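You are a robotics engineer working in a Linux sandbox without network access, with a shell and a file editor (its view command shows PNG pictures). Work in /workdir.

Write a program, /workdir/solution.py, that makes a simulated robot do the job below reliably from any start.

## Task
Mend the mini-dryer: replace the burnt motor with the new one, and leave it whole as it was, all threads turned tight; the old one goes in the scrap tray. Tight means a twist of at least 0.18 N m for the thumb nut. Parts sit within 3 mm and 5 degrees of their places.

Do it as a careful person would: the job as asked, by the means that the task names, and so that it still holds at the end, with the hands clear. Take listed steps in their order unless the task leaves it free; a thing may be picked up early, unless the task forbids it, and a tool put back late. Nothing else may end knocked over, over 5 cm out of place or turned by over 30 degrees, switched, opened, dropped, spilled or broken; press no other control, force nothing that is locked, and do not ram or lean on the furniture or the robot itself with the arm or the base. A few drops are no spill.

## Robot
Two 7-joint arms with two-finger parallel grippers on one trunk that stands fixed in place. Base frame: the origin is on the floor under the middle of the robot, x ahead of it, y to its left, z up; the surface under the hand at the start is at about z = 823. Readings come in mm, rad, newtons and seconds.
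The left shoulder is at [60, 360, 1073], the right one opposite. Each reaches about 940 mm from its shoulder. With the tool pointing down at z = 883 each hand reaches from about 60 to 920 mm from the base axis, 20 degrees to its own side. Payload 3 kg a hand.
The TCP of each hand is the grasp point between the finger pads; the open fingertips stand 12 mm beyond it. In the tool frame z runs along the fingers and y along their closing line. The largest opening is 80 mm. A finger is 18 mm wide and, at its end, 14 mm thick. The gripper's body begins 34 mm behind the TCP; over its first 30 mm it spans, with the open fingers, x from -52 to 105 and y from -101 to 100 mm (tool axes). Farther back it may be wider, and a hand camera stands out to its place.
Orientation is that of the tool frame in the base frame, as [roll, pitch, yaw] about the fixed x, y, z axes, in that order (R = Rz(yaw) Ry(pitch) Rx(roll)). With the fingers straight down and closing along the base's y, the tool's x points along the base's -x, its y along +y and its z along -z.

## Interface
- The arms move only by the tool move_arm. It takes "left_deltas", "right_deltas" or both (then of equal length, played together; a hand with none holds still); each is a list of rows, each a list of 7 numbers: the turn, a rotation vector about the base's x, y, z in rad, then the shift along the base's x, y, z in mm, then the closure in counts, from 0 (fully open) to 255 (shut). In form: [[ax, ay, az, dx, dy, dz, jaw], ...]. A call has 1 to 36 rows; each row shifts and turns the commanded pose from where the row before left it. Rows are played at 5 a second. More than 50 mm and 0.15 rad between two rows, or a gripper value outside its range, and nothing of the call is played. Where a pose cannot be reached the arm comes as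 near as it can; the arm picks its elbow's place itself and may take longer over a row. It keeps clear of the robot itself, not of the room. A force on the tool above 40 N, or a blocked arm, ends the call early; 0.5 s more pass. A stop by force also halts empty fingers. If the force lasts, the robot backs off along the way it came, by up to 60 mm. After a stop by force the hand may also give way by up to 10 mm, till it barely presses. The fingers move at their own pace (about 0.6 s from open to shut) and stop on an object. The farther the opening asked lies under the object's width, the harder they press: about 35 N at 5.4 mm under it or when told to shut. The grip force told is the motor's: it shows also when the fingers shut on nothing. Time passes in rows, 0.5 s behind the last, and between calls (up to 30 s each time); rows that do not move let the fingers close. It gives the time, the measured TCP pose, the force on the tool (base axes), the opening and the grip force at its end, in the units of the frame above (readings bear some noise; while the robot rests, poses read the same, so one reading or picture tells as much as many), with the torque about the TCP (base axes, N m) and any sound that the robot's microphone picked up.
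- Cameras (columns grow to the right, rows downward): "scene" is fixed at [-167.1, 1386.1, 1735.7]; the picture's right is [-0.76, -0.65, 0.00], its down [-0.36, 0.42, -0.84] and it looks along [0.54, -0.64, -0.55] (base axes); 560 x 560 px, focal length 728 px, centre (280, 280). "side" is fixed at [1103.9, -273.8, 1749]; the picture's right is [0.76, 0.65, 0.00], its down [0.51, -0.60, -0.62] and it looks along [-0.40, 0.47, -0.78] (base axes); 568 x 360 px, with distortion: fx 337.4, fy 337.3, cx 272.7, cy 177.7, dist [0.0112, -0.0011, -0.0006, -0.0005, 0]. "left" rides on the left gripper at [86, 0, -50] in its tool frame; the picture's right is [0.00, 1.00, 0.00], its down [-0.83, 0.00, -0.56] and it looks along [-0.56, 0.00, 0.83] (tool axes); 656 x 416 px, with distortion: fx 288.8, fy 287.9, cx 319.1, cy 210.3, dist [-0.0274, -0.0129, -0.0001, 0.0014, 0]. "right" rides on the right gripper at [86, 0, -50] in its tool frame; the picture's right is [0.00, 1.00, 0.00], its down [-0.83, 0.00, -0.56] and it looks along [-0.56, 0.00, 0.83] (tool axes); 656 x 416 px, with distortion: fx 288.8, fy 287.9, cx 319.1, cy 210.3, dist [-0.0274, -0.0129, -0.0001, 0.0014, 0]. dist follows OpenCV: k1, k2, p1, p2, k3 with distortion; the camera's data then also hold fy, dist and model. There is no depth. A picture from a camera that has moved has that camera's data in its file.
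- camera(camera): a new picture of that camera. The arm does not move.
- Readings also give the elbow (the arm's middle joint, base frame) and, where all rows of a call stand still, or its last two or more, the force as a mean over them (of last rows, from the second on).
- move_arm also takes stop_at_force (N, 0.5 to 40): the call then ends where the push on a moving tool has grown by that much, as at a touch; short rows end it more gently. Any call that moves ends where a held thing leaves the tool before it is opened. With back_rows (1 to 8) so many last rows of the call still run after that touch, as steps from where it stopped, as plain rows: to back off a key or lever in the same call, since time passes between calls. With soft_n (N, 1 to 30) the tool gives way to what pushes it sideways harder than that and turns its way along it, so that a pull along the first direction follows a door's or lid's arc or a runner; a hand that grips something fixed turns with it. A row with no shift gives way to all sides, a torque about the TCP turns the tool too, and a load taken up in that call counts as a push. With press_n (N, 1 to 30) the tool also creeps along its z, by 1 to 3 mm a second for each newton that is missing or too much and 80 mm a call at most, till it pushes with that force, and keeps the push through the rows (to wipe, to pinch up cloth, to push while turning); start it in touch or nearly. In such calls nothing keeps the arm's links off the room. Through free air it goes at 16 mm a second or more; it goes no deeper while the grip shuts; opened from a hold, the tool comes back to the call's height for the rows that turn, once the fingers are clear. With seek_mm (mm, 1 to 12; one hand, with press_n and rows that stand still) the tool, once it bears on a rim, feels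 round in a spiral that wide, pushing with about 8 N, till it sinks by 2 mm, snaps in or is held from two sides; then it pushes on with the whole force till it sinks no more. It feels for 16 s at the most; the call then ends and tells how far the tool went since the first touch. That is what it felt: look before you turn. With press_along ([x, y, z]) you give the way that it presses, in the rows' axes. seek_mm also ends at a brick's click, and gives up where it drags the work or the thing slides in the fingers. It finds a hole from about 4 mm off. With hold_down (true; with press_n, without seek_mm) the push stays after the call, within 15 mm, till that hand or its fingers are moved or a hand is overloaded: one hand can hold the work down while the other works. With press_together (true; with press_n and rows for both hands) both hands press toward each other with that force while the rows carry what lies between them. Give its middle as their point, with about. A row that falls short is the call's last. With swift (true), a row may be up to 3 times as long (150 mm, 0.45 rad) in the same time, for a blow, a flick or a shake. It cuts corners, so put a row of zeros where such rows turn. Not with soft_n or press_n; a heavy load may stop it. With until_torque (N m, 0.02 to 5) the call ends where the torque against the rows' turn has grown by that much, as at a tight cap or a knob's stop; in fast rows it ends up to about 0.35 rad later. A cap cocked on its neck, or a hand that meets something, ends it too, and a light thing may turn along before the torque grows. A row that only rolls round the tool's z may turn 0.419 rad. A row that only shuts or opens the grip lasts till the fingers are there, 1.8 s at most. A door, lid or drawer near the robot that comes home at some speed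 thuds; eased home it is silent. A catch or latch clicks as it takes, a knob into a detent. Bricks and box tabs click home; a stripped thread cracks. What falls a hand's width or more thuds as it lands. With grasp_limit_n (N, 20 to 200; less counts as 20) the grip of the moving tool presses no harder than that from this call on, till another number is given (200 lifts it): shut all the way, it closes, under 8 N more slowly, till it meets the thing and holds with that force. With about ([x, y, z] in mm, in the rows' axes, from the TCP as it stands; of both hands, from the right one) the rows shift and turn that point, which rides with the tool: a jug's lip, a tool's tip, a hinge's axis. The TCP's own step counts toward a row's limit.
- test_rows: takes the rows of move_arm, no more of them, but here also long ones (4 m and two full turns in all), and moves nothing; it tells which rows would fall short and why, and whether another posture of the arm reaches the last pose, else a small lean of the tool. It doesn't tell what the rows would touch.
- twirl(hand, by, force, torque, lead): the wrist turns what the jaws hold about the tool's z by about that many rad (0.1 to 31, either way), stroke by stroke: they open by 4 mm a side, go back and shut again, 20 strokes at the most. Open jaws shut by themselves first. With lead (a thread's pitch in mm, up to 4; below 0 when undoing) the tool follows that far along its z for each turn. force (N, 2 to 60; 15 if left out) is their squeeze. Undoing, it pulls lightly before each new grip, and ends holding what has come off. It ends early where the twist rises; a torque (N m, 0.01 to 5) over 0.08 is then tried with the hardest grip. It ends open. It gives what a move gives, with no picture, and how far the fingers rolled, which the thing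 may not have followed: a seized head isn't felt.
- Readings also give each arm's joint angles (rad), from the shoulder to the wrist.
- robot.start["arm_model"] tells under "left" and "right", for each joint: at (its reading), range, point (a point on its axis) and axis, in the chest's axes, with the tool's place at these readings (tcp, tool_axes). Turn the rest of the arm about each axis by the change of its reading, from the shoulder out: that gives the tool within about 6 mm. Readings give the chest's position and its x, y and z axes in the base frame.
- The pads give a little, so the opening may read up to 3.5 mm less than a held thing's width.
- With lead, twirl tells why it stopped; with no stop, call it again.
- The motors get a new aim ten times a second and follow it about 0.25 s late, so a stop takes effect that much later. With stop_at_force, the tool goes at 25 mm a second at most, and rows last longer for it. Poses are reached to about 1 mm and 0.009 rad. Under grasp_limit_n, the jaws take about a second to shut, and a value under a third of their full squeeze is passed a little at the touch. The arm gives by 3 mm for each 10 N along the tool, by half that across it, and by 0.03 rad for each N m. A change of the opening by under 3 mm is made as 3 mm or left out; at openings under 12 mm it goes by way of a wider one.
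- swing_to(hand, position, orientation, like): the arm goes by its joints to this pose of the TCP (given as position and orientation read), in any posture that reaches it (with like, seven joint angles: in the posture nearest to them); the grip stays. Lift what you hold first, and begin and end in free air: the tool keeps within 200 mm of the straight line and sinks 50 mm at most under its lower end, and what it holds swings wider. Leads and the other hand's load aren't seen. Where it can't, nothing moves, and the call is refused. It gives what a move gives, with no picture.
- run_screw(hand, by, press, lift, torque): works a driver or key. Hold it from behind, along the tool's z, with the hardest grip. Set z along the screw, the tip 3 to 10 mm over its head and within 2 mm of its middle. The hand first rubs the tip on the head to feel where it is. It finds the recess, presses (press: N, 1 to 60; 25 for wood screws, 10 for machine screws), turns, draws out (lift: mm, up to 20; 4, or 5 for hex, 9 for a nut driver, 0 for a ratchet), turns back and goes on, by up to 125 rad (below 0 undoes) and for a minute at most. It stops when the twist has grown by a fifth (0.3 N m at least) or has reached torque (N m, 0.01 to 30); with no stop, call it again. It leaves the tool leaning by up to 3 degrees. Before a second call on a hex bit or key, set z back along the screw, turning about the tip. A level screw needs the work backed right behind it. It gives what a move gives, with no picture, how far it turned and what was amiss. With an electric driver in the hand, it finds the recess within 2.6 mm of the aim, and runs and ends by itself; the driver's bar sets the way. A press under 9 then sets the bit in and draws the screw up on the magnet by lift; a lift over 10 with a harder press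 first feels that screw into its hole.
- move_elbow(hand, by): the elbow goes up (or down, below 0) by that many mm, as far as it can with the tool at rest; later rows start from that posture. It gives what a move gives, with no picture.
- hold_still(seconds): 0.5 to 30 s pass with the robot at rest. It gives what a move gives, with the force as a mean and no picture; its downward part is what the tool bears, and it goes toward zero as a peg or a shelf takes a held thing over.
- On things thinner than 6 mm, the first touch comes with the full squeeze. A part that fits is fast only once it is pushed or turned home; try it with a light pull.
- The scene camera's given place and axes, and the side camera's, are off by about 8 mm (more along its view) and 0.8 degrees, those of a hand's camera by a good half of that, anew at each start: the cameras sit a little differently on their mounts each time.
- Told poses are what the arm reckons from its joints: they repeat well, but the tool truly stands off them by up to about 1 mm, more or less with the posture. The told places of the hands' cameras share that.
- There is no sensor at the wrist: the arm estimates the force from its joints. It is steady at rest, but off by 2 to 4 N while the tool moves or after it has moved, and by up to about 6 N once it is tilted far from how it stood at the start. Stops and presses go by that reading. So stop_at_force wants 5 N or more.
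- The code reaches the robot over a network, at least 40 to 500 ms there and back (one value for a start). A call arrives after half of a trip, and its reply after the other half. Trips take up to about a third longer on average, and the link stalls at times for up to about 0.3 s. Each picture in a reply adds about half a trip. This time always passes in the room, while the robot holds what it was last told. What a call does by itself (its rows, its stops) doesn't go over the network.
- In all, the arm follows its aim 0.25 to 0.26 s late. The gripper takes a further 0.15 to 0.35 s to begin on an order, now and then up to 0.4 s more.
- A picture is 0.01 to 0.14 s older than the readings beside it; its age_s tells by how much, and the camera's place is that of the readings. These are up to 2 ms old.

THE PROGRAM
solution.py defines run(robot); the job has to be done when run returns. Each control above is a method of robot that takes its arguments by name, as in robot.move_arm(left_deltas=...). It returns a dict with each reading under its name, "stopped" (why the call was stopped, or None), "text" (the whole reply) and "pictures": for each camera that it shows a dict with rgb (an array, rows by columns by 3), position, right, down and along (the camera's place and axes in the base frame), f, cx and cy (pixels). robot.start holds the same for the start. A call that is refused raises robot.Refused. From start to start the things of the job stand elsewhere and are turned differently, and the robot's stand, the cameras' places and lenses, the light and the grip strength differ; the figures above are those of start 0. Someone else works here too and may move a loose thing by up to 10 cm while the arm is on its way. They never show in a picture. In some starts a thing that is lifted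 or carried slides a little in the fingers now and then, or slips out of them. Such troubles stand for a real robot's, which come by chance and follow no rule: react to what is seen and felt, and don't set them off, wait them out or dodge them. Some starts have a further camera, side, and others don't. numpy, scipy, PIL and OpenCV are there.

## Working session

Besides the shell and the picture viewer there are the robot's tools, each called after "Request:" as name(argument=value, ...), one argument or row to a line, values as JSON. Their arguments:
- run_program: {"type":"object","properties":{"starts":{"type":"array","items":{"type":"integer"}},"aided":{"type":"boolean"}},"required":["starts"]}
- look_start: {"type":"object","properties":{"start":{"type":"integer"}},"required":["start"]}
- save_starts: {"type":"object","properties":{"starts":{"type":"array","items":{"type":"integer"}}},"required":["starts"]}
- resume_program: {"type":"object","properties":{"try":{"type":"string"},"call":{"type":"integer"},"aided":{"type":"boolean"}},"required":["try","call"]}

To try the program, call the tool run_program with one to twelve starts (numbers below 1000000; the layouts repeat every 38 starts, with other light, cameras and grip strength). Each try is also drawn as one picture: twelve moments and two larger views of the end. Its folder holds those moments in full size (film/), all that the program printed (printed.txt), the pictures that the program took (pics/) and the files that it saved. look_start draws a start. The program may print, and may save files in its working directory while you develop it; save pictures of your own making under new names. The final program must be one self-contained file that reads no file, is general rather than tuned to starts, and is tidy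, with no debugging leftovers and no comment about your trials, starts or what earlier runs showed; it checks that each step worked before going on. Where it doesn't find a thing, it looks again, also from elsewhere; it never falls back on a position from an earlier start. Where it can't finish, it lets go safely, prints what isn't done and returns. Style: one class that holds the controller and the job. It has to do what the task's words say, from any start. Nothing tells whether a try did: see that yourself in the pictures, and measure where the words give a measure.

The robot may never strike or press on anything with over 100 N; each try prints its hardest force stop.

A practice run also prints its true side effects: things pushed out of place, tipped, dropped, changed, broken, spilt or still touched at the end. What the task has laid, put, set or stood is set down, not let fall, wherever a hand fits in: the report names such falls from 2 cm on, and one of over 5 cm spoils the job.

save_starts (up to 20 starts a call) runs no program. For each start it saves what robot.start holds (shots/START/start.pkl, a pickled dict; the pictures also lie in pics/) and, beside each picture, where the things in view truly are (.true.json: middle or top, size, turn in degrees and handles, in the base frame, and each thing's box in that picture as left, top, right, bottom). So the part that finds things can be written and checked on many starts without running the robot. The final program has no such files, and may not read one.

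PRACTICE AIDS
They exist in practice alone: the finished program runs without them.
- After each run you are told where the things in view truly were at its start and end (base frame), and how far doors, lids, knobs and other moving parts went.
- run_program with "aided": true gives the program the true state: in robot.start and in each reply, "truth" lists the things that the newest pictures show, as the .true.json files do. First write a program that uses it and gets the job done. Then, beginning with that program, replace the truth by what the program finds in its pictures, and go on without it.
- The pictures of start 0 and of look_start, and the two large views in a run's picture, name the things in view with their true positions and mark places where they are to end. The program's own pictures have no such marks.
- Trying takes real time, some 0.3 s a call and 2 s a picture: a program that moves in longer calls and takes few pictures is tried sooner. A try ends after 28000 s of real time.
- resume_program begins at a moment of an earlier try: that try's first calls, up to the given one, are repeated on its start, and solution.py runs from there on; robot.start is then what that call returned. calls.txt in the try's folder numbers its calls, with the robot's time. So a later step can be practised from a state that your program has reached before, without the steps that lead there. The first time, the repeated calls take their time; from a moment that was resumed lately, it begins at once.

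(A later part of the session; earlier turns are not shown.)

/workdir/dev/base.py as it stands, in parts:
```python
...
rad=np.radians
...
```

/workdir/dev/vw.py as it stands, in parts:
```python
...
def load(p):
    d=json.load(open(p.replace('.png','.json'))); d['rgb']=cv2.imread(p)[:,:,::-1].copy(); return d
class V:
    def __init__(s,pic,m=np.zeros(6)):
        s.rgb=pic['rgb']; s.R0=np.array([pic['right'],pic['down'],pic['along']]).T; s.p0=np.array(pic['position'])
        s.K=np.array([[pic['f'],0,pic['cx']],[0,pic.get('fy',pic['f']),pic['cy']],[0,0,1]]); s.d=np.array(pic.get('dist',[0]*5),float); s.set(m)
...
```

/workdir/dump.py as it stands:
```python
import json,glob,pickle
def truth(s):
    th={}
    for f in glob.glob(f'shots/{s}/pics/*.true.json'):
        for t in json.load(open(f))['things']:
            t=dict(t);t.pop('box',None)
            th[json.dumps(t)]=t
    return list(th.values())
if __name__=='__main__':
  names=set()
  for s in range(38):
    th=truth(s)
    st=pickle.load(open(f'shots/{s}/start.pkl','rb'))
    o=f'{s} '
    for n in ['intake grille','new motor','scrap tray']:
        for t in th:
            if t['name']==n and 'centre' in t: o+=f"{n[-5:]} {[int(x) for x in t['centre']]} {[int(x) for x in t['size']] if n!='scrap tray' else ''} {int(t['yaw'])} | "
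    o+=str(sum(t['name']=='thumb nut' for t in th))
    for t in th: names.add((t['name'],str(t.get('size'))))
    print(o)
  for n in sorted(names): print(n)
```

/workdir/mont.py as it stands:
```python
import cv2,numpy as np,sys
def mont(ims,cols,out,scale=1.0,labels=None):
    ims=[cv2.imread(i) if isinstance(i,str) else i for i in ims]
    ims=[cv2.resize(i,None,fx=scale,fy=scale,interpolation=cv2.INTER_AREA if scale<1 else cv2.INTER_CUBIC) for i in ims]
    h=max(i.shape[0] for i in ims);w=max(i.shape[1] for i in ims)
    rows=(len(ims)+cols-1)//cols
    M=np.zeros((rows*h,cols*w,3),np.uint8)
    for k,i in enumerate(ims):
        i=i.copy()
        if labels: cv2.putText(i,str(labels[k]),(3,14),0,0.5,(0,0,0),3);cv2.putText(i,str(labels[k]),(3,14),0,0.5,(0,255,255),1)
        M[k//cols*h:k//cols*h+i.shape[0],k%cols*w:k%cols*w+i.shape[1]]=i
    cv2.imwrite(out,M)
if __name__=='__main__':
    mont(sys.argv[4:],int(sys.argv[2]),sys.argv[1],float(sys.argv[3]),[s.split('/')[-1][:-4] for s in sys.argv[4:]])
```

View /tmp/a.png

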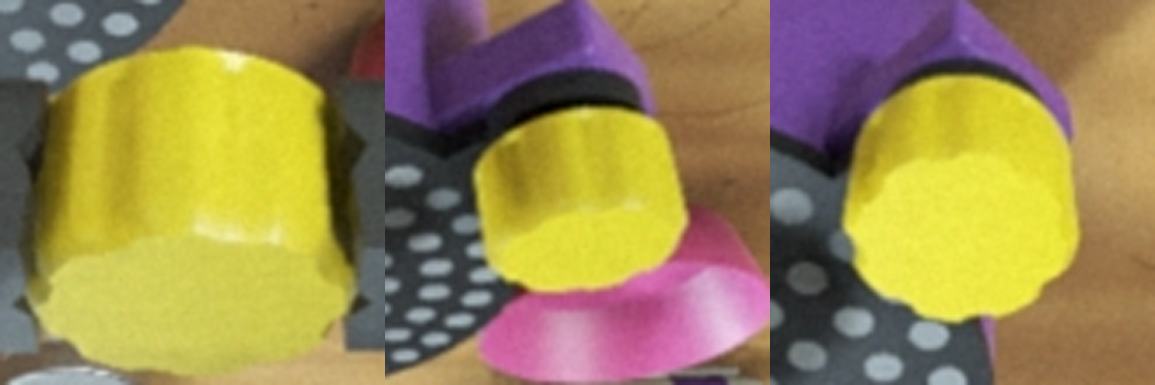

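```bash
cd /workdir; cat > dev/vision.py <<'E'
"""Replace the burnt motor of the mini-dryer.

The left hand undoes the two thumb nuts, lays them, the grille and the air filter on free bench, lifts the
burnt motor out and builds the dryer up again round the new one. The right hand takes the burnt motor on
to the scrap tray where the left one cannot reach it. Everything is found with the hand cameras, which are
first calibrated on the dots of the grille.

Lengths are in mm, angles in rad. A pose is a 4 x 4 matrix in the base frame; that of a part has its origin
in the middle of the part's foot and z along its axis.
"""
from collections import namedtuple

import cv2
import numpy as np
from numpy.linalg import inv, norm
from scipy import ndimage, optimize, spatial
from scipy.spatial.transform import Rotation

DEG = np.pi / 180
UP = np.array([0.0, 0.0, 1.0])

# The dryer. Heights count from the bench.
MOTOR_SEAT, MOTOR_COLLAR, FILTER_SEAT, BOSS_TOP, GRILLE_SEAT = 35.0, 47.0, 85.0, 107.0, 105.0
RIM_TOP, PLATE_TOP, NUT_ON_THREAD, STUD_TIP = 111.5, 117.0, 123.0, 129.7
STUD_OFFSET = 74.0
DOT_RINGS = ((23.0, 14), (33.0, 20), (43.0, 26), (52.0, 32))
DOT_HEIGHT = PLATE_TOP - GRILLE_SEAT
DOTS = np.array([[radius * np.cos(angle), radius * np.sin(angle), DOT_HEIGHT]
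                 for radius, count in DOT_RINGS for angle in np.arange(count) * 2 * np.pi / count])


def arc(radius, height, count, span=2 * np.pi):
    """Outline points (radius, height, angle from the camera's side, 0) on a level circle."""
    return [(radius, height, span * ((i + 0.5) / count - 0.5), 0) for i in range(count)]


def flanks(radius, low, high, count):
    """Outline points (radius, height, 0, side) on the two upright edges of a cylinder's silhouette."""
    return [(radius, height, 0, side) for height in np.linspace(low, high, count) for side in (-1, 1)]


# edges: where a picture shows edges; colours: points by the colour they show; keep: room it takes on the bench
# with the fingers round it; grip: height of the TCP over its foot; width: where it is gripped.
Part = namedtuple("Part", "name edges colours radius keep grip width opening squeeze", defaults=(0,) * 5 + (200,))
NUT_EDGES = arc(13.5, 19, 28) + arc(13.5, 0, 20, 2.4) + flanks(13.5, 3, 15, 5)
MOTOR_EDGES = (arc(13, 70, 24) + arc(11.2, 72, 12) + arc(26.3, 47.7, 28, 4.6) + arc(24.3, 50, 10, 3)
               + arc(13, 50, 8, 2.4) + arc(25.6, 0, 12, 2) + flanks(13, 54, 66, 3) + flanks(26.3, 8, 42, 5))
NUTS = [Part(name, NUT_EDGES, {"yellow": arc(8, 19, 8) + arc(13.5, 9, 8, 2)}, 14, 40, 15, 27, 46)
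        for name in ("first thumb nut", "second thumb nut")]
GRILLE = Part("intake grille", None, None, 59, 62, 28, 30, 50)
FILTER = Part("air filter", arc(29, 22, 48) + arc(13.9, 22, 28) + arc(29, 0, 12, 2),
              {"amber": arc(18, 22, 10) + arc(25, 22, 14)}, 29, 54, 18, 58, 66, 20)
OLD_MOTOR = Part("burnt motor", MOTOR_EDGES, {"grey": arc(6, 72, 6), "dark": arc(19.5, 50, 16, 4)},
                 27, 42, 65, 26, 48)
NEW_MOTOR = OLD_MOTOR._replace(name="new motor", colours={"grey": arc(6, 72, 6), "copper": arc(19.5, 50, 16, 4)})
HOUSING = Part("dryer", arc(59, RIM_TOP, 72) + arc(54.7, RIM_TOP, 96), {"purple": arc(57, RIM_TOP, 36)})
STUD = Part("stud", arc(2, STUD_TIP, 16) + arc(3, STUD_TIP - 1.5, 16) + flanks(3, 118, 127, 8), {})


# ------------------------------------------------------------------------------------------------ poses

def upright(position, yaw=0.0):
    pose = np.eye(4)
    pose[:3, :3] = Rotation.from_euler("z", yaw).as_matrix()
    pose[:3, 3] = position
    return pose


def tool_pose(position, yaw, lean=0.0):
    """Fingers down, the camera looking toward yaw; lean tips the fingers that way too."""
    pose = upright(position)
    pose[:3, :3] = Rotation.from_euler("yz", [np.pi - lean, yaw]).as_matrix()
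    return pose


def place_of(pose):
    return pose[:3, 3].copy()


def yaw_of(pose):
    return np.arctan2(-pose[0, 1], pose[1, 1])


def tilt_of(pose):
    return np.arccos(np.clip(pose[2, 2], -1, 1))


def heading(yaw):
    return np.array([np.cos(yaw), np.sin(yaw), 0.0])


def wrapped(angle, period=2 * np.pi):
    return (angle + period / 2) % period - period / 2


def shifted(pose, shift, turn=(0, 0, 0)):
    """The pose shifted along the base's axes and turned, by a rotation vector, about its own origin."""
    moved = pose.copy()
    moved[:3, :3] = Rotation.from_rotvec(turn).as_matrix() @ pose[:3, :3]
    moved[:3, 3] += shift
    return moved


def at_height(pose, z):
    return shifted(pose, UP * (z - pose[2, 3]))


def transformed(pose, points):
    return np.asarray(points, float) @ pose[:3, :3].T + pose[:3, 3]


def square_grid(half, step):
    """Level offsets (n, n, 3) round a middle."""
    line = np.arange(-round(half / step), round(half / step) + 1) * float(step)
    return np.stack(np.meshgrid(line, line, [0.0], indexing="ij"), -1)[:, :, 0]


# --------------------------------------------------------------------------------------------- pictures

View = namedtuple("View", "pose lens distortion light edges colours")


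def tones(rgb):
    """Log red over green, log green over blue and log brightness: the first two ignore exposure and shade."""
    red, green, blue = np.moveaxis(np.log(np.asarray(rgb, np.float32) + 4), -1, 0)
    return np.stack([red - green, green - blue, (red + green + blue) / 3], -1)


def wood_tone(rgb):
    """The commonest brown of a picture of the bench. All colours are judged against it."""
    pixels = tones(cv2.blur(rgb, (5, 5)))[::4, ::4].reshape(-1, 3)
    pixels = pixels[(pixels[:, 0] > 0.13) & (pixels[:, 0] < 0.7) & (pixels[:, 1] > 0.36)]
    tone = np.median(pixels, axis=0)
    for _ in range(6):
        tone = pixels[norm(pixels[:, :2] - tone[:2], axis=1) < 0.12].mean(axis=0)
    return tone


def remounted(pose, mount):
    """A camera's told pose corrected by its mount error: a shift and a rotation vector in its own axes."""
    return pose @ shifted(np.eye(4), mount[:3], mount[3:])


def make_view(picture, mount, wood):
    rgb = np.ascontiguousarray(picture["rgb"], np.float32)
    pose = upright(picture["position"])
    pose[:3, :3] = np.transpose([picture["right"], picture["down"], picture["along"]])
    lens = np.array([[picture["f"], 0, picture["cx"]], [0, picture.get("fy", picture["f"]), picture["cy"]], [0, 0, 1]])
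    features = tones(rgb + 8) * np.float32([1.2, 1.0, 1.5])
    across, down = (ndimage.gaussian_filter(features, (0.9, 0.9, 0), order=o) for o in ((0, 1, 0), (1, 0, 0)))
    edges = np.stack([(across * across).sum(2), (across * down).sum(2), (down * down).sum(2)], -1)
    red, yellow, light = np.moveaxis(tones(cv2.GaussianBlur(rgb, (0, 0), 0.9)) - wood, -1, 0)
    grey = (np.abs(red + 0.28) < 0.16) & (np.abs(yellow + 0.48) < 0.18)
    colours = {
        "wood": (np.abs(red - 0.02) < 0.11) & (np.abs(yellow - 0.03) < 0.2) & (light > -1.0),
        "yellow": (yellow - 2 * red > 0.45) & (red < -0.04) & (red > -0.42),
        "amber": (np.abs(red - 0.02) < 0.13) & (yellow + 0.3 * light > 0.17),
        "purple": (np.abs(red - 0.15) < 0.33) & (yellow < -0.72),
        "red": (red > 0.25) & (np.abs(yellow + 0.5) < 0.2),
        "grey": grey,
        "dark": (red < -0.04) & (np.abs(yellow + 0.45) < 0.22) & (light < 0.1),
        "copper": ndimage.maximum_filter((red > 0.02) & (yellow > -0.35), 9) & ndimage.maximum_filter(red < -0.12, 9),
    }
    return View(remounted(pose, mount), lens, np.array(picture.get("dist", np.zeros(5)), float),
                features[..., 2] / 1.5, edges, colours)


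def project(view, points):
    """Pixels of base-frame points; far outside the picture for those that the lens cannot see."""
    local = (np.asarray(points, float) - view.pose[:3, 3]) @ view.pose[:3, :3]
    depth = np.maximum(local[..., 2], 1e-3)
    x, y = local[..., 0] / depth, local[..., 1] / depth
    k1, k2, p1, p2, k3 = view.distortion
    square = x * x + y * y
    gain = 1 + square * (k1 + square * (k2 + square * k3))
    bent = np.stack([x * gain + 2 * p1 * x * y + p2 * (square + 2 * x * x),
                     y * gain + 2 * p2 * x * y + p1 * (square + 2 * y * y)], -1)
    return np.where((square < 2.6)[..., None], bent * np.diag(view.lens)[:2] + view.lens[:2, 2], -100.0)


def unproject(view, pixels, z):
    """Where the rays of these pixels meet the level z."""
    flat = cv2.undistortPoints(np.array(pixels, float).reshape(-1, 1, 2), view.lens, view.distortion)[:, 0]
    rays = np.c_[flat, np.ones(len(flat))] @ view.pose[:3, :3].T
    return place_of(view.pose) + rays * ((z - view.pose[2, 3]) / rays[:, 2:])


def sample(image, pixels):
    """The image's values at any array of pixels, zero outside it."""
    flat = pixels.reshape(-1, 2).astype(np.float32)
    padded = np.resize(flat, (len(flat) // 256 + 1, 256, 2))
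    values = cv2.remap(np.asarray(image, np.float32), padded, None, cv2.INTER_LINEAR)
    return values.reshape(-1, *image.shape[2:])[:len(flat)].reshape(pixels.shape[:-1] + image.shape[2:])


# ------------------------------------------------------------------------------------------ round parts

def outline(view, model, places, axes):
    """Points and tangents (places, points, 3) of a round part's model as this camera faces it."""
    radius, height, angle, side = np.transpose(model)
    eye = (place_of(view.pose) - places) @ axes
    grazing = np.arccos(np.minimum(radius / (norm(eye[:, :2], axis=1, keepdims=True) + 1e-6), 1))
    angle = np.arctan2(eye[:, 1:2], eye[:, :1]) + angle + side * grazing
    cos, sin = np.cos(angle), np.sin(angle)
    points = np.stack([radius * cos, radius * sin, np.broadcast_to(height, cos.shape)], -1)
    tangents = np.where((side != 0)[:, None], UP, np.stack([-sin, cos, 0 * cos], -1))
    return points @ axes.T + places[:, None], tangents @ axes.T


def edge_score(views, part, places, axes=np.eye(3)):
    """For each place, how well the pictures' edges run along the part's outline: 0 by chance, 1 at best."""
    total = 0
    for view in views:
        points, tangents = outline(view, part.edges, places, axes)
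        pixels = project(view, points)
        along = project(view, points + 0.1 * tangents) - pixels
        u, v = np.moveaxis(along / (norm(along, axis=-1, keepdims=True) + 1e-9), -1, 0)
        uu, uv, vv = np.moveaxis(sample(view.edges, pixels), -1, 0)
        lengthwise = np.abs(uu * u * u + 2 * uv * u * v + vv * v * v)
        crosswise = np.abs(uu + vv - lengthwise)
        total = total + ((np.sqrt(crosswise) - np.sqrt(lengthwise)) / (np.sqrt(uu + vv) + 0.1)).mean(axis=1)
    return total / len(views)


def colour_score(views, part, places, axes=np.eye(3)):
    """For each place, the share of its points that show the right colour, of the colour that fares worst."""
    shares = [np.mean([sample(view.colours[colour], project(view, outline(view, model, places, axes)[0])).mean(axis=1)
                       for view in views], axis=0) for colour, model in part.colours.items()]
    return np.min(shares + [np.ones(len(places))], axis=0)


def climb(score, count, step):
    """The offsets near zero at which the score is highest, and that score."""
    simplex = np.r_[np.zeros((1, count)), np.eye(count) * step]
    best = optimize.minimize(lambda offsets: -score(offsets), simplex[0], method="Nelder-Mead",
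                             options={"initial_simplex": simplex, "xatol": 0.02, "fatol": 1e-4})
    return best.x, -best.fun


def find_round(views, part, guess, spread, avoid=()):
    """Pose and edge score of an upright round part at the height of the guess; None, 0 if its colours are not there."""
    step = 1.5 if spread > 20 else 0.6
    places = guess + square_grid(spread, step).reshape(-1, 3)
    for other in avoid:
        places = places[norm(places - other, axis=1) > 20]
    colour = colour_score(views, part, places)
    likely = np.argsort(-colour)[:6000]
    likely = likely[colour[likely] > 0.4]
    if not len(likely):
        return None, 0.0
    start = places[likely[np.argmax(edge_score(views, part, places[likely]) + 0.1 * colour[likely])]]
    shift, score = climb(lambda xy: edge_score(views, part, (start + [*xy, 0])[None])[0], 2, step / 2)
    return upright(start + [*shift, 0]), score


def find_studs(views, housing, spread):
    """The housing's pose, turned by up to spread and refined to fit rim and studs, and the studs' edge score."""
    def studs(centre, yaws):
        arms = STUD_OFFSET * np.array([heading(yaw) for yaw in yaws])
        return (edge_score(views, STUD, centre + arms) + edge_score(views, STUD, centre - arms)) / 2

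    def whole(offsets):
        centre = place_of(housing) + [*offsets[:2], 0]
        return studs(centre, [yaw + offsets[2] / STUD_OFFSET])[0] + edge_score(views, HOUSING, centre[None])[0]

    turns = yaw_of(housing) + np.arange(-spread, spread, 0.25 * DEG)
    yaw = turns[np.argmax(studs(place_of(housing), turns))]
    best, _ = climb(whole, 3, 0.3)
    pose = upright(place_of(housing) + [*best[:2], 0], yaw + best[2] / STUD_OFFSET)
    return pose, studs(place_of(pose), [yaw_of(pose)])[0]


# ----------------------------------------------------------------------------------------------- grille

def bright_spots(view, pose, half):
    """Dot-sized bright spots in the plane of the plate of a grille at this pose, in that grille's x and y."""
    step = 0.5
    grid = square_grid(half, step) + UP * DOT_HEIGHT
    plate = sample(view.light, project(view, transformed(pose, grid)))
    spots = ndimage.gaussian_filter(plate, 1.5 / step) - ndimage.gaussian_filter(plate, 3 / step)
    peaks = (spots == ndimage.maximum_filter(spots, 11)) & (spots > 0.035) & (ndimage.minimum_filter(plate, 25) > 0)
    i, j = np.array(np.nonzero(peaks[1:-1, 1:-1])) + 1

    def vertex(before, after):
        return 0.5 * (before - after) / (before + after - 2 * spots[i, j] - 1e-9)

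    return grid[i, j, :2] + step * np.c_[vertex(spots[i - 1, j], spots[i + 1, j]), vertex(spots[i, j - 1], spots[i, j + 1])]


def match_dots(view, guess, spread, scales=(1.0,)):
    """The grille's dots that the view shows near the guessed pose, as (model points, pixels), or None."""
    spots = bright_spots(view, guess, spread + 62)
    if len(spots) < 14:
        return None
    tree = spatial.cKDTree(spots)
    centres = square_grid(spread, 1.5)[..., :2].reshape(-1, 2)
    radii = spatial.distance.cdist(centres, spots)
    profile = np.arange(0, 60, 0.25)
    votes = np.r_[sum(np.exp(-(profile - radius) ** 2 / 3) for radius, _ in DOT_RINGS) - 0.3, 0]
    turned = (DOTS[:, 0] + 1j * DOTS[:, 1]) * np.exp(1j * np.arange(-90, 90) * DEG)[:, None]
    best_fit, expected = 0, None
    for scale in scales:
        ring_votes = votes[np.minimum(radii * (4 / scale), len(profile)).astype(int)].sum(axis=1)
        for centre in centres[np.argsort(-ring_votes)[:6]]:
            trials = centre + scale * np.stack([turned.real, turned.imag], -1)
            fit = np.exp(-tree.query(trials)[0] ** 2 / 4).sum(axis=1)
            if fit.max() > best_fit:
                best_fit, expected = fit.max(), trials[fit.argmax()]
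    if expected is None:
        return None
    for tolerance in (2.5, 1.5, 0.7):
        distance, nearest = tree.query(expected)
        matched = distance < tolerance
        mapping = cv2.findHomography(DOTS[matched, :2], spots[nearest[matched]])[0] if matched.sum() >= 14 else None
        if mapping is None:
            return None
        expected = cv2.perspectiveTransform(DOTS[None, :, :2], mapping)[0]
    seen = np.c_[spots[nearest[matched]], DOTS[matched, 2]]
    return DOTS[matched], project(view, transformed(guess, seen))


def find_grille(view, guess, spread, scales=(1.0,)):
    """The grille's pose from its dots, turned by less than a quarter turn from the guess, or None."""
    dots = match_dots(view, guess, spread, scales)
    if dots is None:
        return None

    def misses(change):
        pose = shifted(guess, change[:3], change[3:])
        return (project(view, transformed(pose, dots[0])) - dots[1]).ravel()

    level = optimize.least_squares(lambda q: misses(np.r_[q[:3], 0, 0, q[3]]), np.zeros(4), x_scale="jac").x
    level = np.r_[level[:3], 0, 0, level[3]]
    free = optimize.least_squares(misses, level, x_scale="jac").x
    change = free if norm(free[3:5]) > 1.2 * DEG else level
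    return shifted(guess, change[:3], change[3:]) if np.median(np.abs(misses(change))) < 0.5 else None


def fit_mount(sightings, grille):
    """A camera's mount error and the level grille's pose, from (view, dots) taken from several sides."""
    mount_spread = np.array([5.0] * 3 + [0.5 * DEG] * 3)
    arm_spread = np.array([0.3] * 3 + [0.001] * 3)

    def misses(values):
        pose = shifted(grille, values[6:9], UP * values[9])
        parts = [values[:6] / mount_spread]
        for (view, (points, pixels)), arm_error in zip(sightings, values[10:].reshape(-1, 6)):
            true_view = view._replace(pose=remounted(view.pose, values[:6] + arm_error))
            parts += [(project(true_view, transformed(pose, points)) - pixels).ravel() / 0.3, arm_error / arm_spread]
        return np.concatenate(parts)

    best = optimize.least_squares(misses, np.zeros(10 + 6 * len(sightings)), loss="soft_l1", x_scale="jac").x
    return best[:6], shifted(grille, best[6:9], UP * best[9])


def nut_pairs(view, bench):
    """Rough grille poses: midway between two yellow blobs that lie like the dryer's nuts, the most purple first."""
    _, _, stats, centres = cv2.connectedComponentsWithStats(view.colours["yellow"].astype(np.uint8))
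    blobs = centres[1:][stats[1:, cv2.CC_STAT_AREA] > 60]
    nuts = unproject(view, blobs, bench + PLATE_TOP + 10) if len(blobs) else []
    poses = [at_height(upright((a + b) / 2, np.arctan2(*(a - b)[1::-1])), bench + GRILLE_SEAT)
             for i, a in enumerate(nuts) for b in nuts[:i] if abs(norm(a - b) - 2 * STUD_OFFSET) < 20]
    return poses


# --------------------------------------------------------------------------------------- bench and tray

MAP_STEP = 4.0
MAP_CELLS = np.stack(np.meshgrid(np.arange(300, 1150, MAP_STEP), np.arange(-700, 900, MAP_STEP), [0.0],
                                 indexing="ij"), -1)[:, :, 0]
MAP_LEVELS = np.array([0, 20, 45, 70, 95, 125, 165])
TRAY_SIDE, TRAY_RIM, TRAY_FLOOR = 140.0, 30.0, 4.0


def seen_as(view, colours, z):
    """The map's cells at the level z behind which the view shows one of these colours, the fingers aside."""
    mask = np.any([view.colours[colour] for colour in colours], axis=0)
    return sample(mask[:int(0.75 * len(mask))], project(view, MAP_CELLS + UP * z)) > 0.5


def blobs_on_map(mask):
    """The cells (n, 2) of each patch of a map, the largest first."""
    labels, _ = ndimage.label(mask)
    sizes = np.bincount(labels.ravel())[1:]
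    return [MAP_CELLS[labels == label + 1, :2] for label in np.argsort(-sizes)[:4]]


def purple_things(view, bench):
    """Places on the bench where something purple of about the dryer's size stands."""
    patches = blobs_on_map(ndimage.binary_opening(seen_as(view, ["purple"], bench + 80)))
    return [np.r_[cells.mean(axis=0), bench] for cells in patches if len(cells) * MAP_STEP ** 2 > 600]


def find_tray(view, bench):
    """The pose of the floor of the red, square scrap tray, or None."""
    footprint = seen_as(view, ["red"], bench + TRAY_FLOOR) & seen_as(view, ["red"], bench + TRAY_RIM)
    for cells in blobs_on_map(ndimage.binary_opening(footprint)):
        centre, sides, angle = cv2.minAreaRect(cells.astype(np.float32))
        if np.abs(np.array(sides) - TRAY_SIDE).max() < 22 and len(cells) * MAP_STEP ** 2 > 0.7 * TRAY_SIDE ** 2:
            return upright([*centre, bench + TRAY_FLOOR], angle * DEG)
    return None


def free_space(views, bench):
    """For each level over the bench, the cells that are empty: some camera saw bare bench through them."""
    def cleaned(level, colours):
        seen = np.any([seen_as(view, colours, bench + level) for view in views], axis=0)
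        return ndimage.binary_closing(ndimage.binary_opening(seen), iterations=2)

    labels, _ = ndimage.label(ndimage.binary_opening(cleaned(0, ["wood"]), iterations=3))
    sizes = np.bincount(labels.ravel())
    top = (labels > 0) & (sizes[labels] * MAP_STEP ** 2 > 20000)
    hull = np.zeros(top.shape, np.uint8)
    if top.any():
        cv2.fillConvexPoly(hull, cv2.convexHull(np.argwhere(top)[:, ::-1].astype(np.int32)), 1)
    before_bench = (np.cumsum(hull, axis=0) < 6) & hull.any(axis=0)
    return np.array([top] + [cleaned(level, ["wood", "red"] if level > TRAY_RIM else ["wood"]) | before_bench
                             for level in MAP_LEVELS[1:]])


def disc(centre, radius):
    return norm(MAP_CELLS[..., :2] - centre[:2], axis=-1) < radius


def margin_map(free):
    """For each cell, how far it lies inside the free area; negative outside."""
    return (ndimage.distance_transform_edt(free) - ndimage.distance_transform_edt(~free)) * MAP_STEP


def cell_of(points):
    index = np.round((np.asarray(points)[..., :2] - MAP_CELLS[0, 0, :2]) / MAP_STEP).astype(int)
    index = np.clip(index, 0, np.array(MAP_CELLS.shape[:2]) - 1)
    return index[..., 0], index[..., 1]
E
cat > dev/off.py <<'E'
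import sys,glob,json,time,pickle; sys.path[:0]=['/workdir/dev','/workdir']
from vision import *
from vw import load
from dump import truth
from mont import mont
np.set_printoptions(precision=2,suppress=True,linewidth=200)
def tr(s,n): return [t for t in truth(s) if t['name']==n][0]
def wd(s,h='left'): return wood_tone(load(f'shots/{s}/pics/000_{h}.png')['rgb'])
E
cat > /tmp/t3.py <<'E'
exec(open('dev/off.py').read())
ims=[]
for s in (0,2,4,8,10,12,13,15):
    T=tr(s,'dryer housing')['foot_top_z'][0]
    ps=sorted(glob.glob(f'runs/009_start{s}/pics/*left.png'))[:11]
    vs=[make_view(load(p),np.zeros(6),wd(s)) for p in ps]+[make_view(load(f'shots/{s}/pics/000_right.png'),np.zeros(6),wd(s,'right'))]
    t=time.time(); F=free_space(vs,T); t=time.time()-t
    H=(~np.logical_and.accumulate(F[:0:-1])).sum(0)
    im=cv2.applyColorMap((H*42).astype(np.uint8),cv2.COLORMAP_JET); im[F[0]&(H==0)]=255
    im[np.abs(norm(MAP_CELLS[...,:2]-[60,360],axis=-1)-785)<3]=0;im[np.abs(norm(MAP_CELLS[...,:2]-[60,-360],axis=-1)-785)<3]=0
    ims.append(im[45:180,60:350])
    m=np.array(tr(s,'new motor')['centre'])-[0,0,36]
    r=[find_round([v],NEW_MOTOR,m+[40,-30,0],160) for v in vs[:3]]
    print(s,round(t,2),[(None if p is None else (place_of(p)-m)[:2].round().tolist(),round(float(sc),2)) for p,sc in r])
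mont(ims,2,'/tmp/a.png',2.2)
E
python3 /tmp/t3.py
```

```text
0 0.23 [([-11.0, -10.0], 0.18), ([4.0, -3.0], 0.48), ([2.0, -2.0], 0.47)]
2 0.24 [([-2.0, -2.0], 0.49), ([-12.0, 2.0], 0.2), ([-12.0, -15.0], 0.19)]
4 0.23 [([1.0, -6.0], 0.52), ([1.0, -6.0], 0.53), ([0.0, -5.0], 0.52)]
8 0.23 [([187.0, -44.0], 0.35), ([-5.0, -7.0], 0.46), ([-6.0, -13.0], 0.46)]
10 0.23 [([95.0, -58.0], 0.18), ([2.0, -0.0], 0.51), ([4.0, -6.0], 0.52)]
12 0.24 [([-2.0, 4.0], 0.49), ([-19.0, -0.0], 0.17), ([-0.0, 4.0], 0.5)]
13 0.23 [([-25.0, -8.0], 0.19), ([-4.0, -2.0], 0.48), ([-7.0, 3.0], 0.48)]
15 0.24 [([-8.0, 1.0], 0.53), ([-5.0, 2.0], 0.54), ([-7.0, 1.0], 0.53)]
```

View /tmp/a.png

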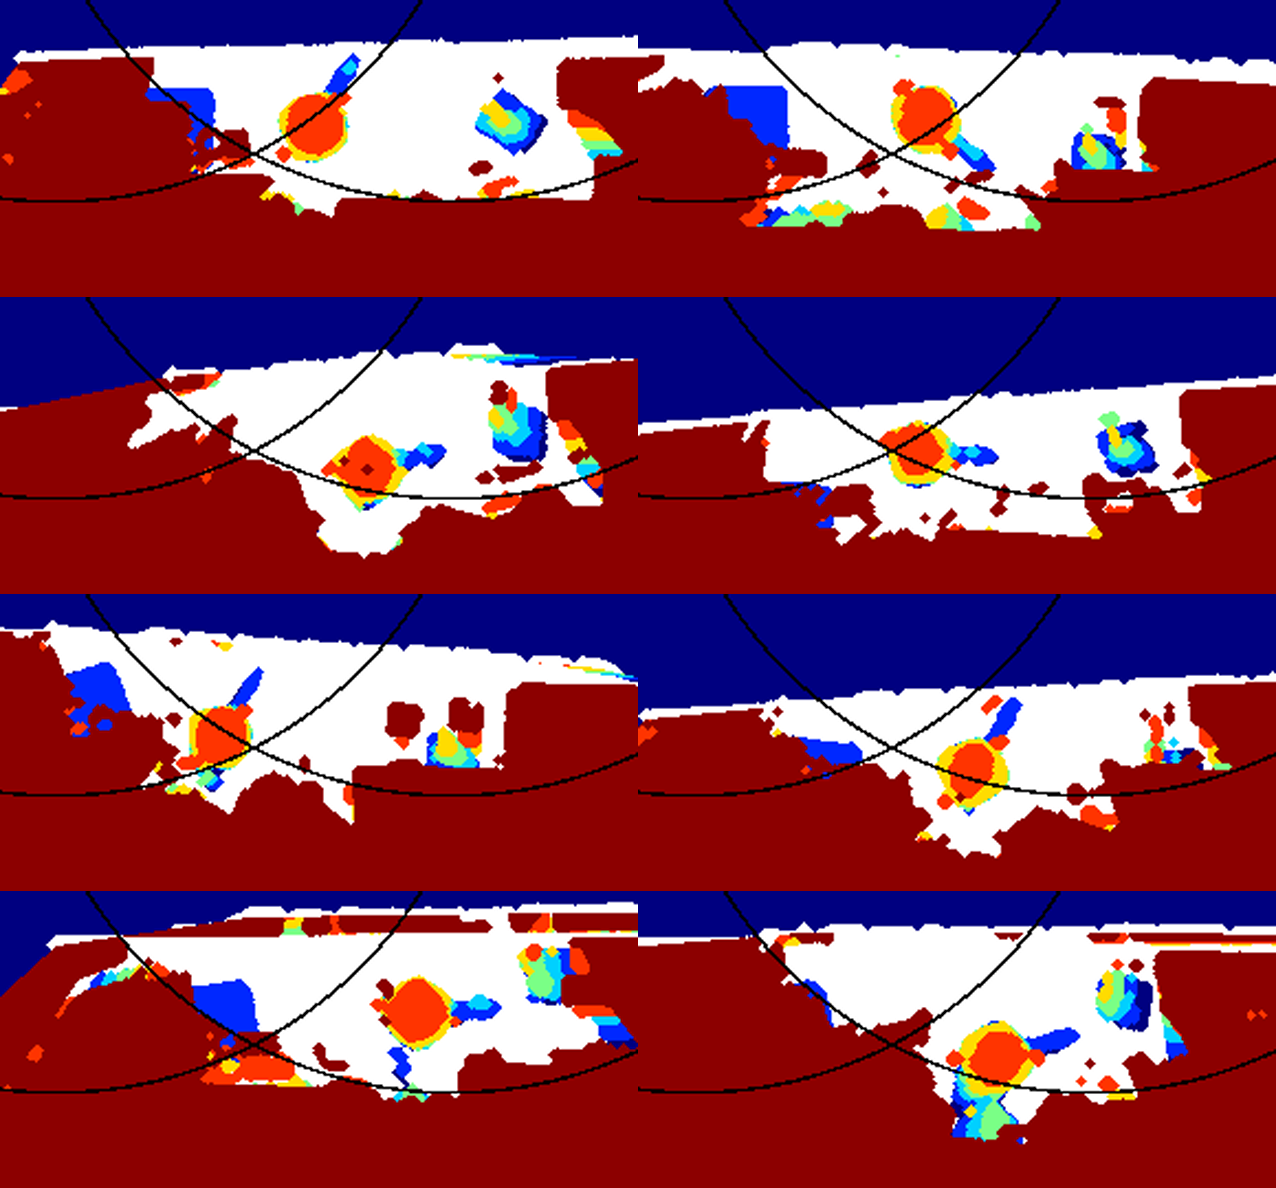

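```bash
cd /workdir && ls && cat dev/base.py && cat dev/off.py && cat dump.py
```

```text
dev
dump.py
mont.py
pics
runs
shots
solution.py
start0
import time, json
import numpy as np, cv2
from scipy.spatial.transform import Rotation as Rot

DOWN = np.diag([-1.0, 1.0, -1.0])
def Rz(a): return Rot.from_rotvec([0,0,a]).as_matrix()
def Ry(a): return Rot.from_rotvec([0,a,0]).as_matrix()
rad=np.radians
class X:
    def __init__(s, robot):
        s.r=robot; s.st=robot.start; s.jaw={'left':0,'right':0}; s.truth=robot.start.get('truth')
    def pos(s,h): return np.array(s.st[h+'_position'],float)
    def rot(s,h): return Rot.from_euler('xyz',s.st[h+'_orientation']).as_matrix()
    def show(s,h,tag=''):
        t=s.st
        print(tag,'t',t['clock'],'p',t[h+'_position'],'o',t[h+'_orientation'],'F',t[h+'_wrist_force'],'M',t[h+'_moment'],'gap',t[h+'_finger_gap'],t[h+'_finger_force'])
        ex=[l for l in t['text'].split('\n') if not l.startswith(('left_','right_','clock','chest')) and 'joints allow' not in l]
        if ex: print('    >>',' | '.join(ex).replace('the force on the tool changed by as much as was asked; the commanded pose now lies on the row'+chr(39)+'s line, as far along as the tool got','F'))
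    def call(s,name,**k):
        s.st=getattr(s.r,name)(**k)
        if s.st.get('truth'): s.truth=s.st['truth']
        return s.st
    def go(s,h,p=None,R=None,jaw=None,step=40,**k):
        p0,R0=s.pos(h),s.rot(h)
        p=p0 if p is None else np.array(p,float); R=R0 if R is None else R
        if jaw is not None: s.jaw[h]=jaw
        rv=Rot.from_matrix(R@R0.T).as_rotvec(); d=p-p0
        n=int(max(1,np.ceil(np.linalg.norm(d)/step),np.ceil(np.linalg.norm(rv)/0.14)))
        rows=[[*(rv/n),*(d/n),s.jaw[h]]]*n
        for i in range(0,n,36):
            s.call('move_arm',**{h+'_deltas':[[float(x) for x in r] for r in rows[i:i+36]]},**k)
            if s.st['stopped']: break
        s.show(h,'go')
    def grip(s,h,jaw,**k):
        s.jaw[h]=jaw
        s.call('move_arm',**{h+'_deltas':[[0,0,0,0,0,0,jaw]]*3},**k); s.show(h,'grip')
    def pic(s,h):
        r=s.r.camera(camera=h)
        if r.get('truth'): s.truth=r['truth']
        return r
    def T(s,name): return [t for t in s.truth if t['name']==name and 'centre' in t]
    def view(s,h,target,dist,yaw=0,tilt=0):
        R=Rz(yaw)@Ry(tilt)@DOWN
        along=R@np.array([-0.5625,0,0.8268])
        s.go(h,np.array(target)-along*dist-R@np.array([86,0,-50]),R)
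        return s.pic(h)
    def tr(x,h='left'):
        x.pic(h)
        print('   T',[(t['name'][-6:],[int(v) for v in t['centre']],int(t['yaw']),t['tilt']) for t in x.truth if any(k in t['name'] for k in('nut','housing','grille','motor','filter'))])
def J(mm): return int(round(255*(1-mm/80)))
import sys,glob,json,time,pickle; sys.path[:0]=['/workdir/dev','/workdir']
from vision import *
from vw import load
from dump import truth
from mont import mont
np.set_printoptions(precision=2,suppress=True,linewidth=200)
def tr(s,n): return [t for t in truth(s) if t['name']==n][0]
def wd(s,h='left'): return wood_tone(load(f'shots/{s}/pics/000_{h}.png')['rgb'])
import json,glob,pickle
def truth(s):
    th={}
    for f in glob.glob(f'shots/{s}/pics/*.true.json'):
        for t in json.load(open(f))['things']:
            t=dict(t);t.pop('box',None)
            th[json.dumps(t)]=t
    return list(th.values())
if __name__=='__main__':
  names=set()
  for s in range(38):
    th=truth(s)
    st=pickle.load(open(f'shots/{s}/start.pkl','rb'))
    o=f'{s} '
    for n in ['intake grille','new motor','scrap tray']:
        for t in th:
            if t['name']==n and 'centre' in t: o+=f"{n[-5:]} {[int(x) for x in t['centre']]} {[int(x) for x in t['size']] if n!='scrap tray' else ''} {int(t['yaw'])} | "
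    o+=str(sum(t['name']=='thumb nut' for t in th))
    for t in th: names.add((t['name'],str(t.get('size'))))
    print(o)
  for n in sorted(names): print(n)
```

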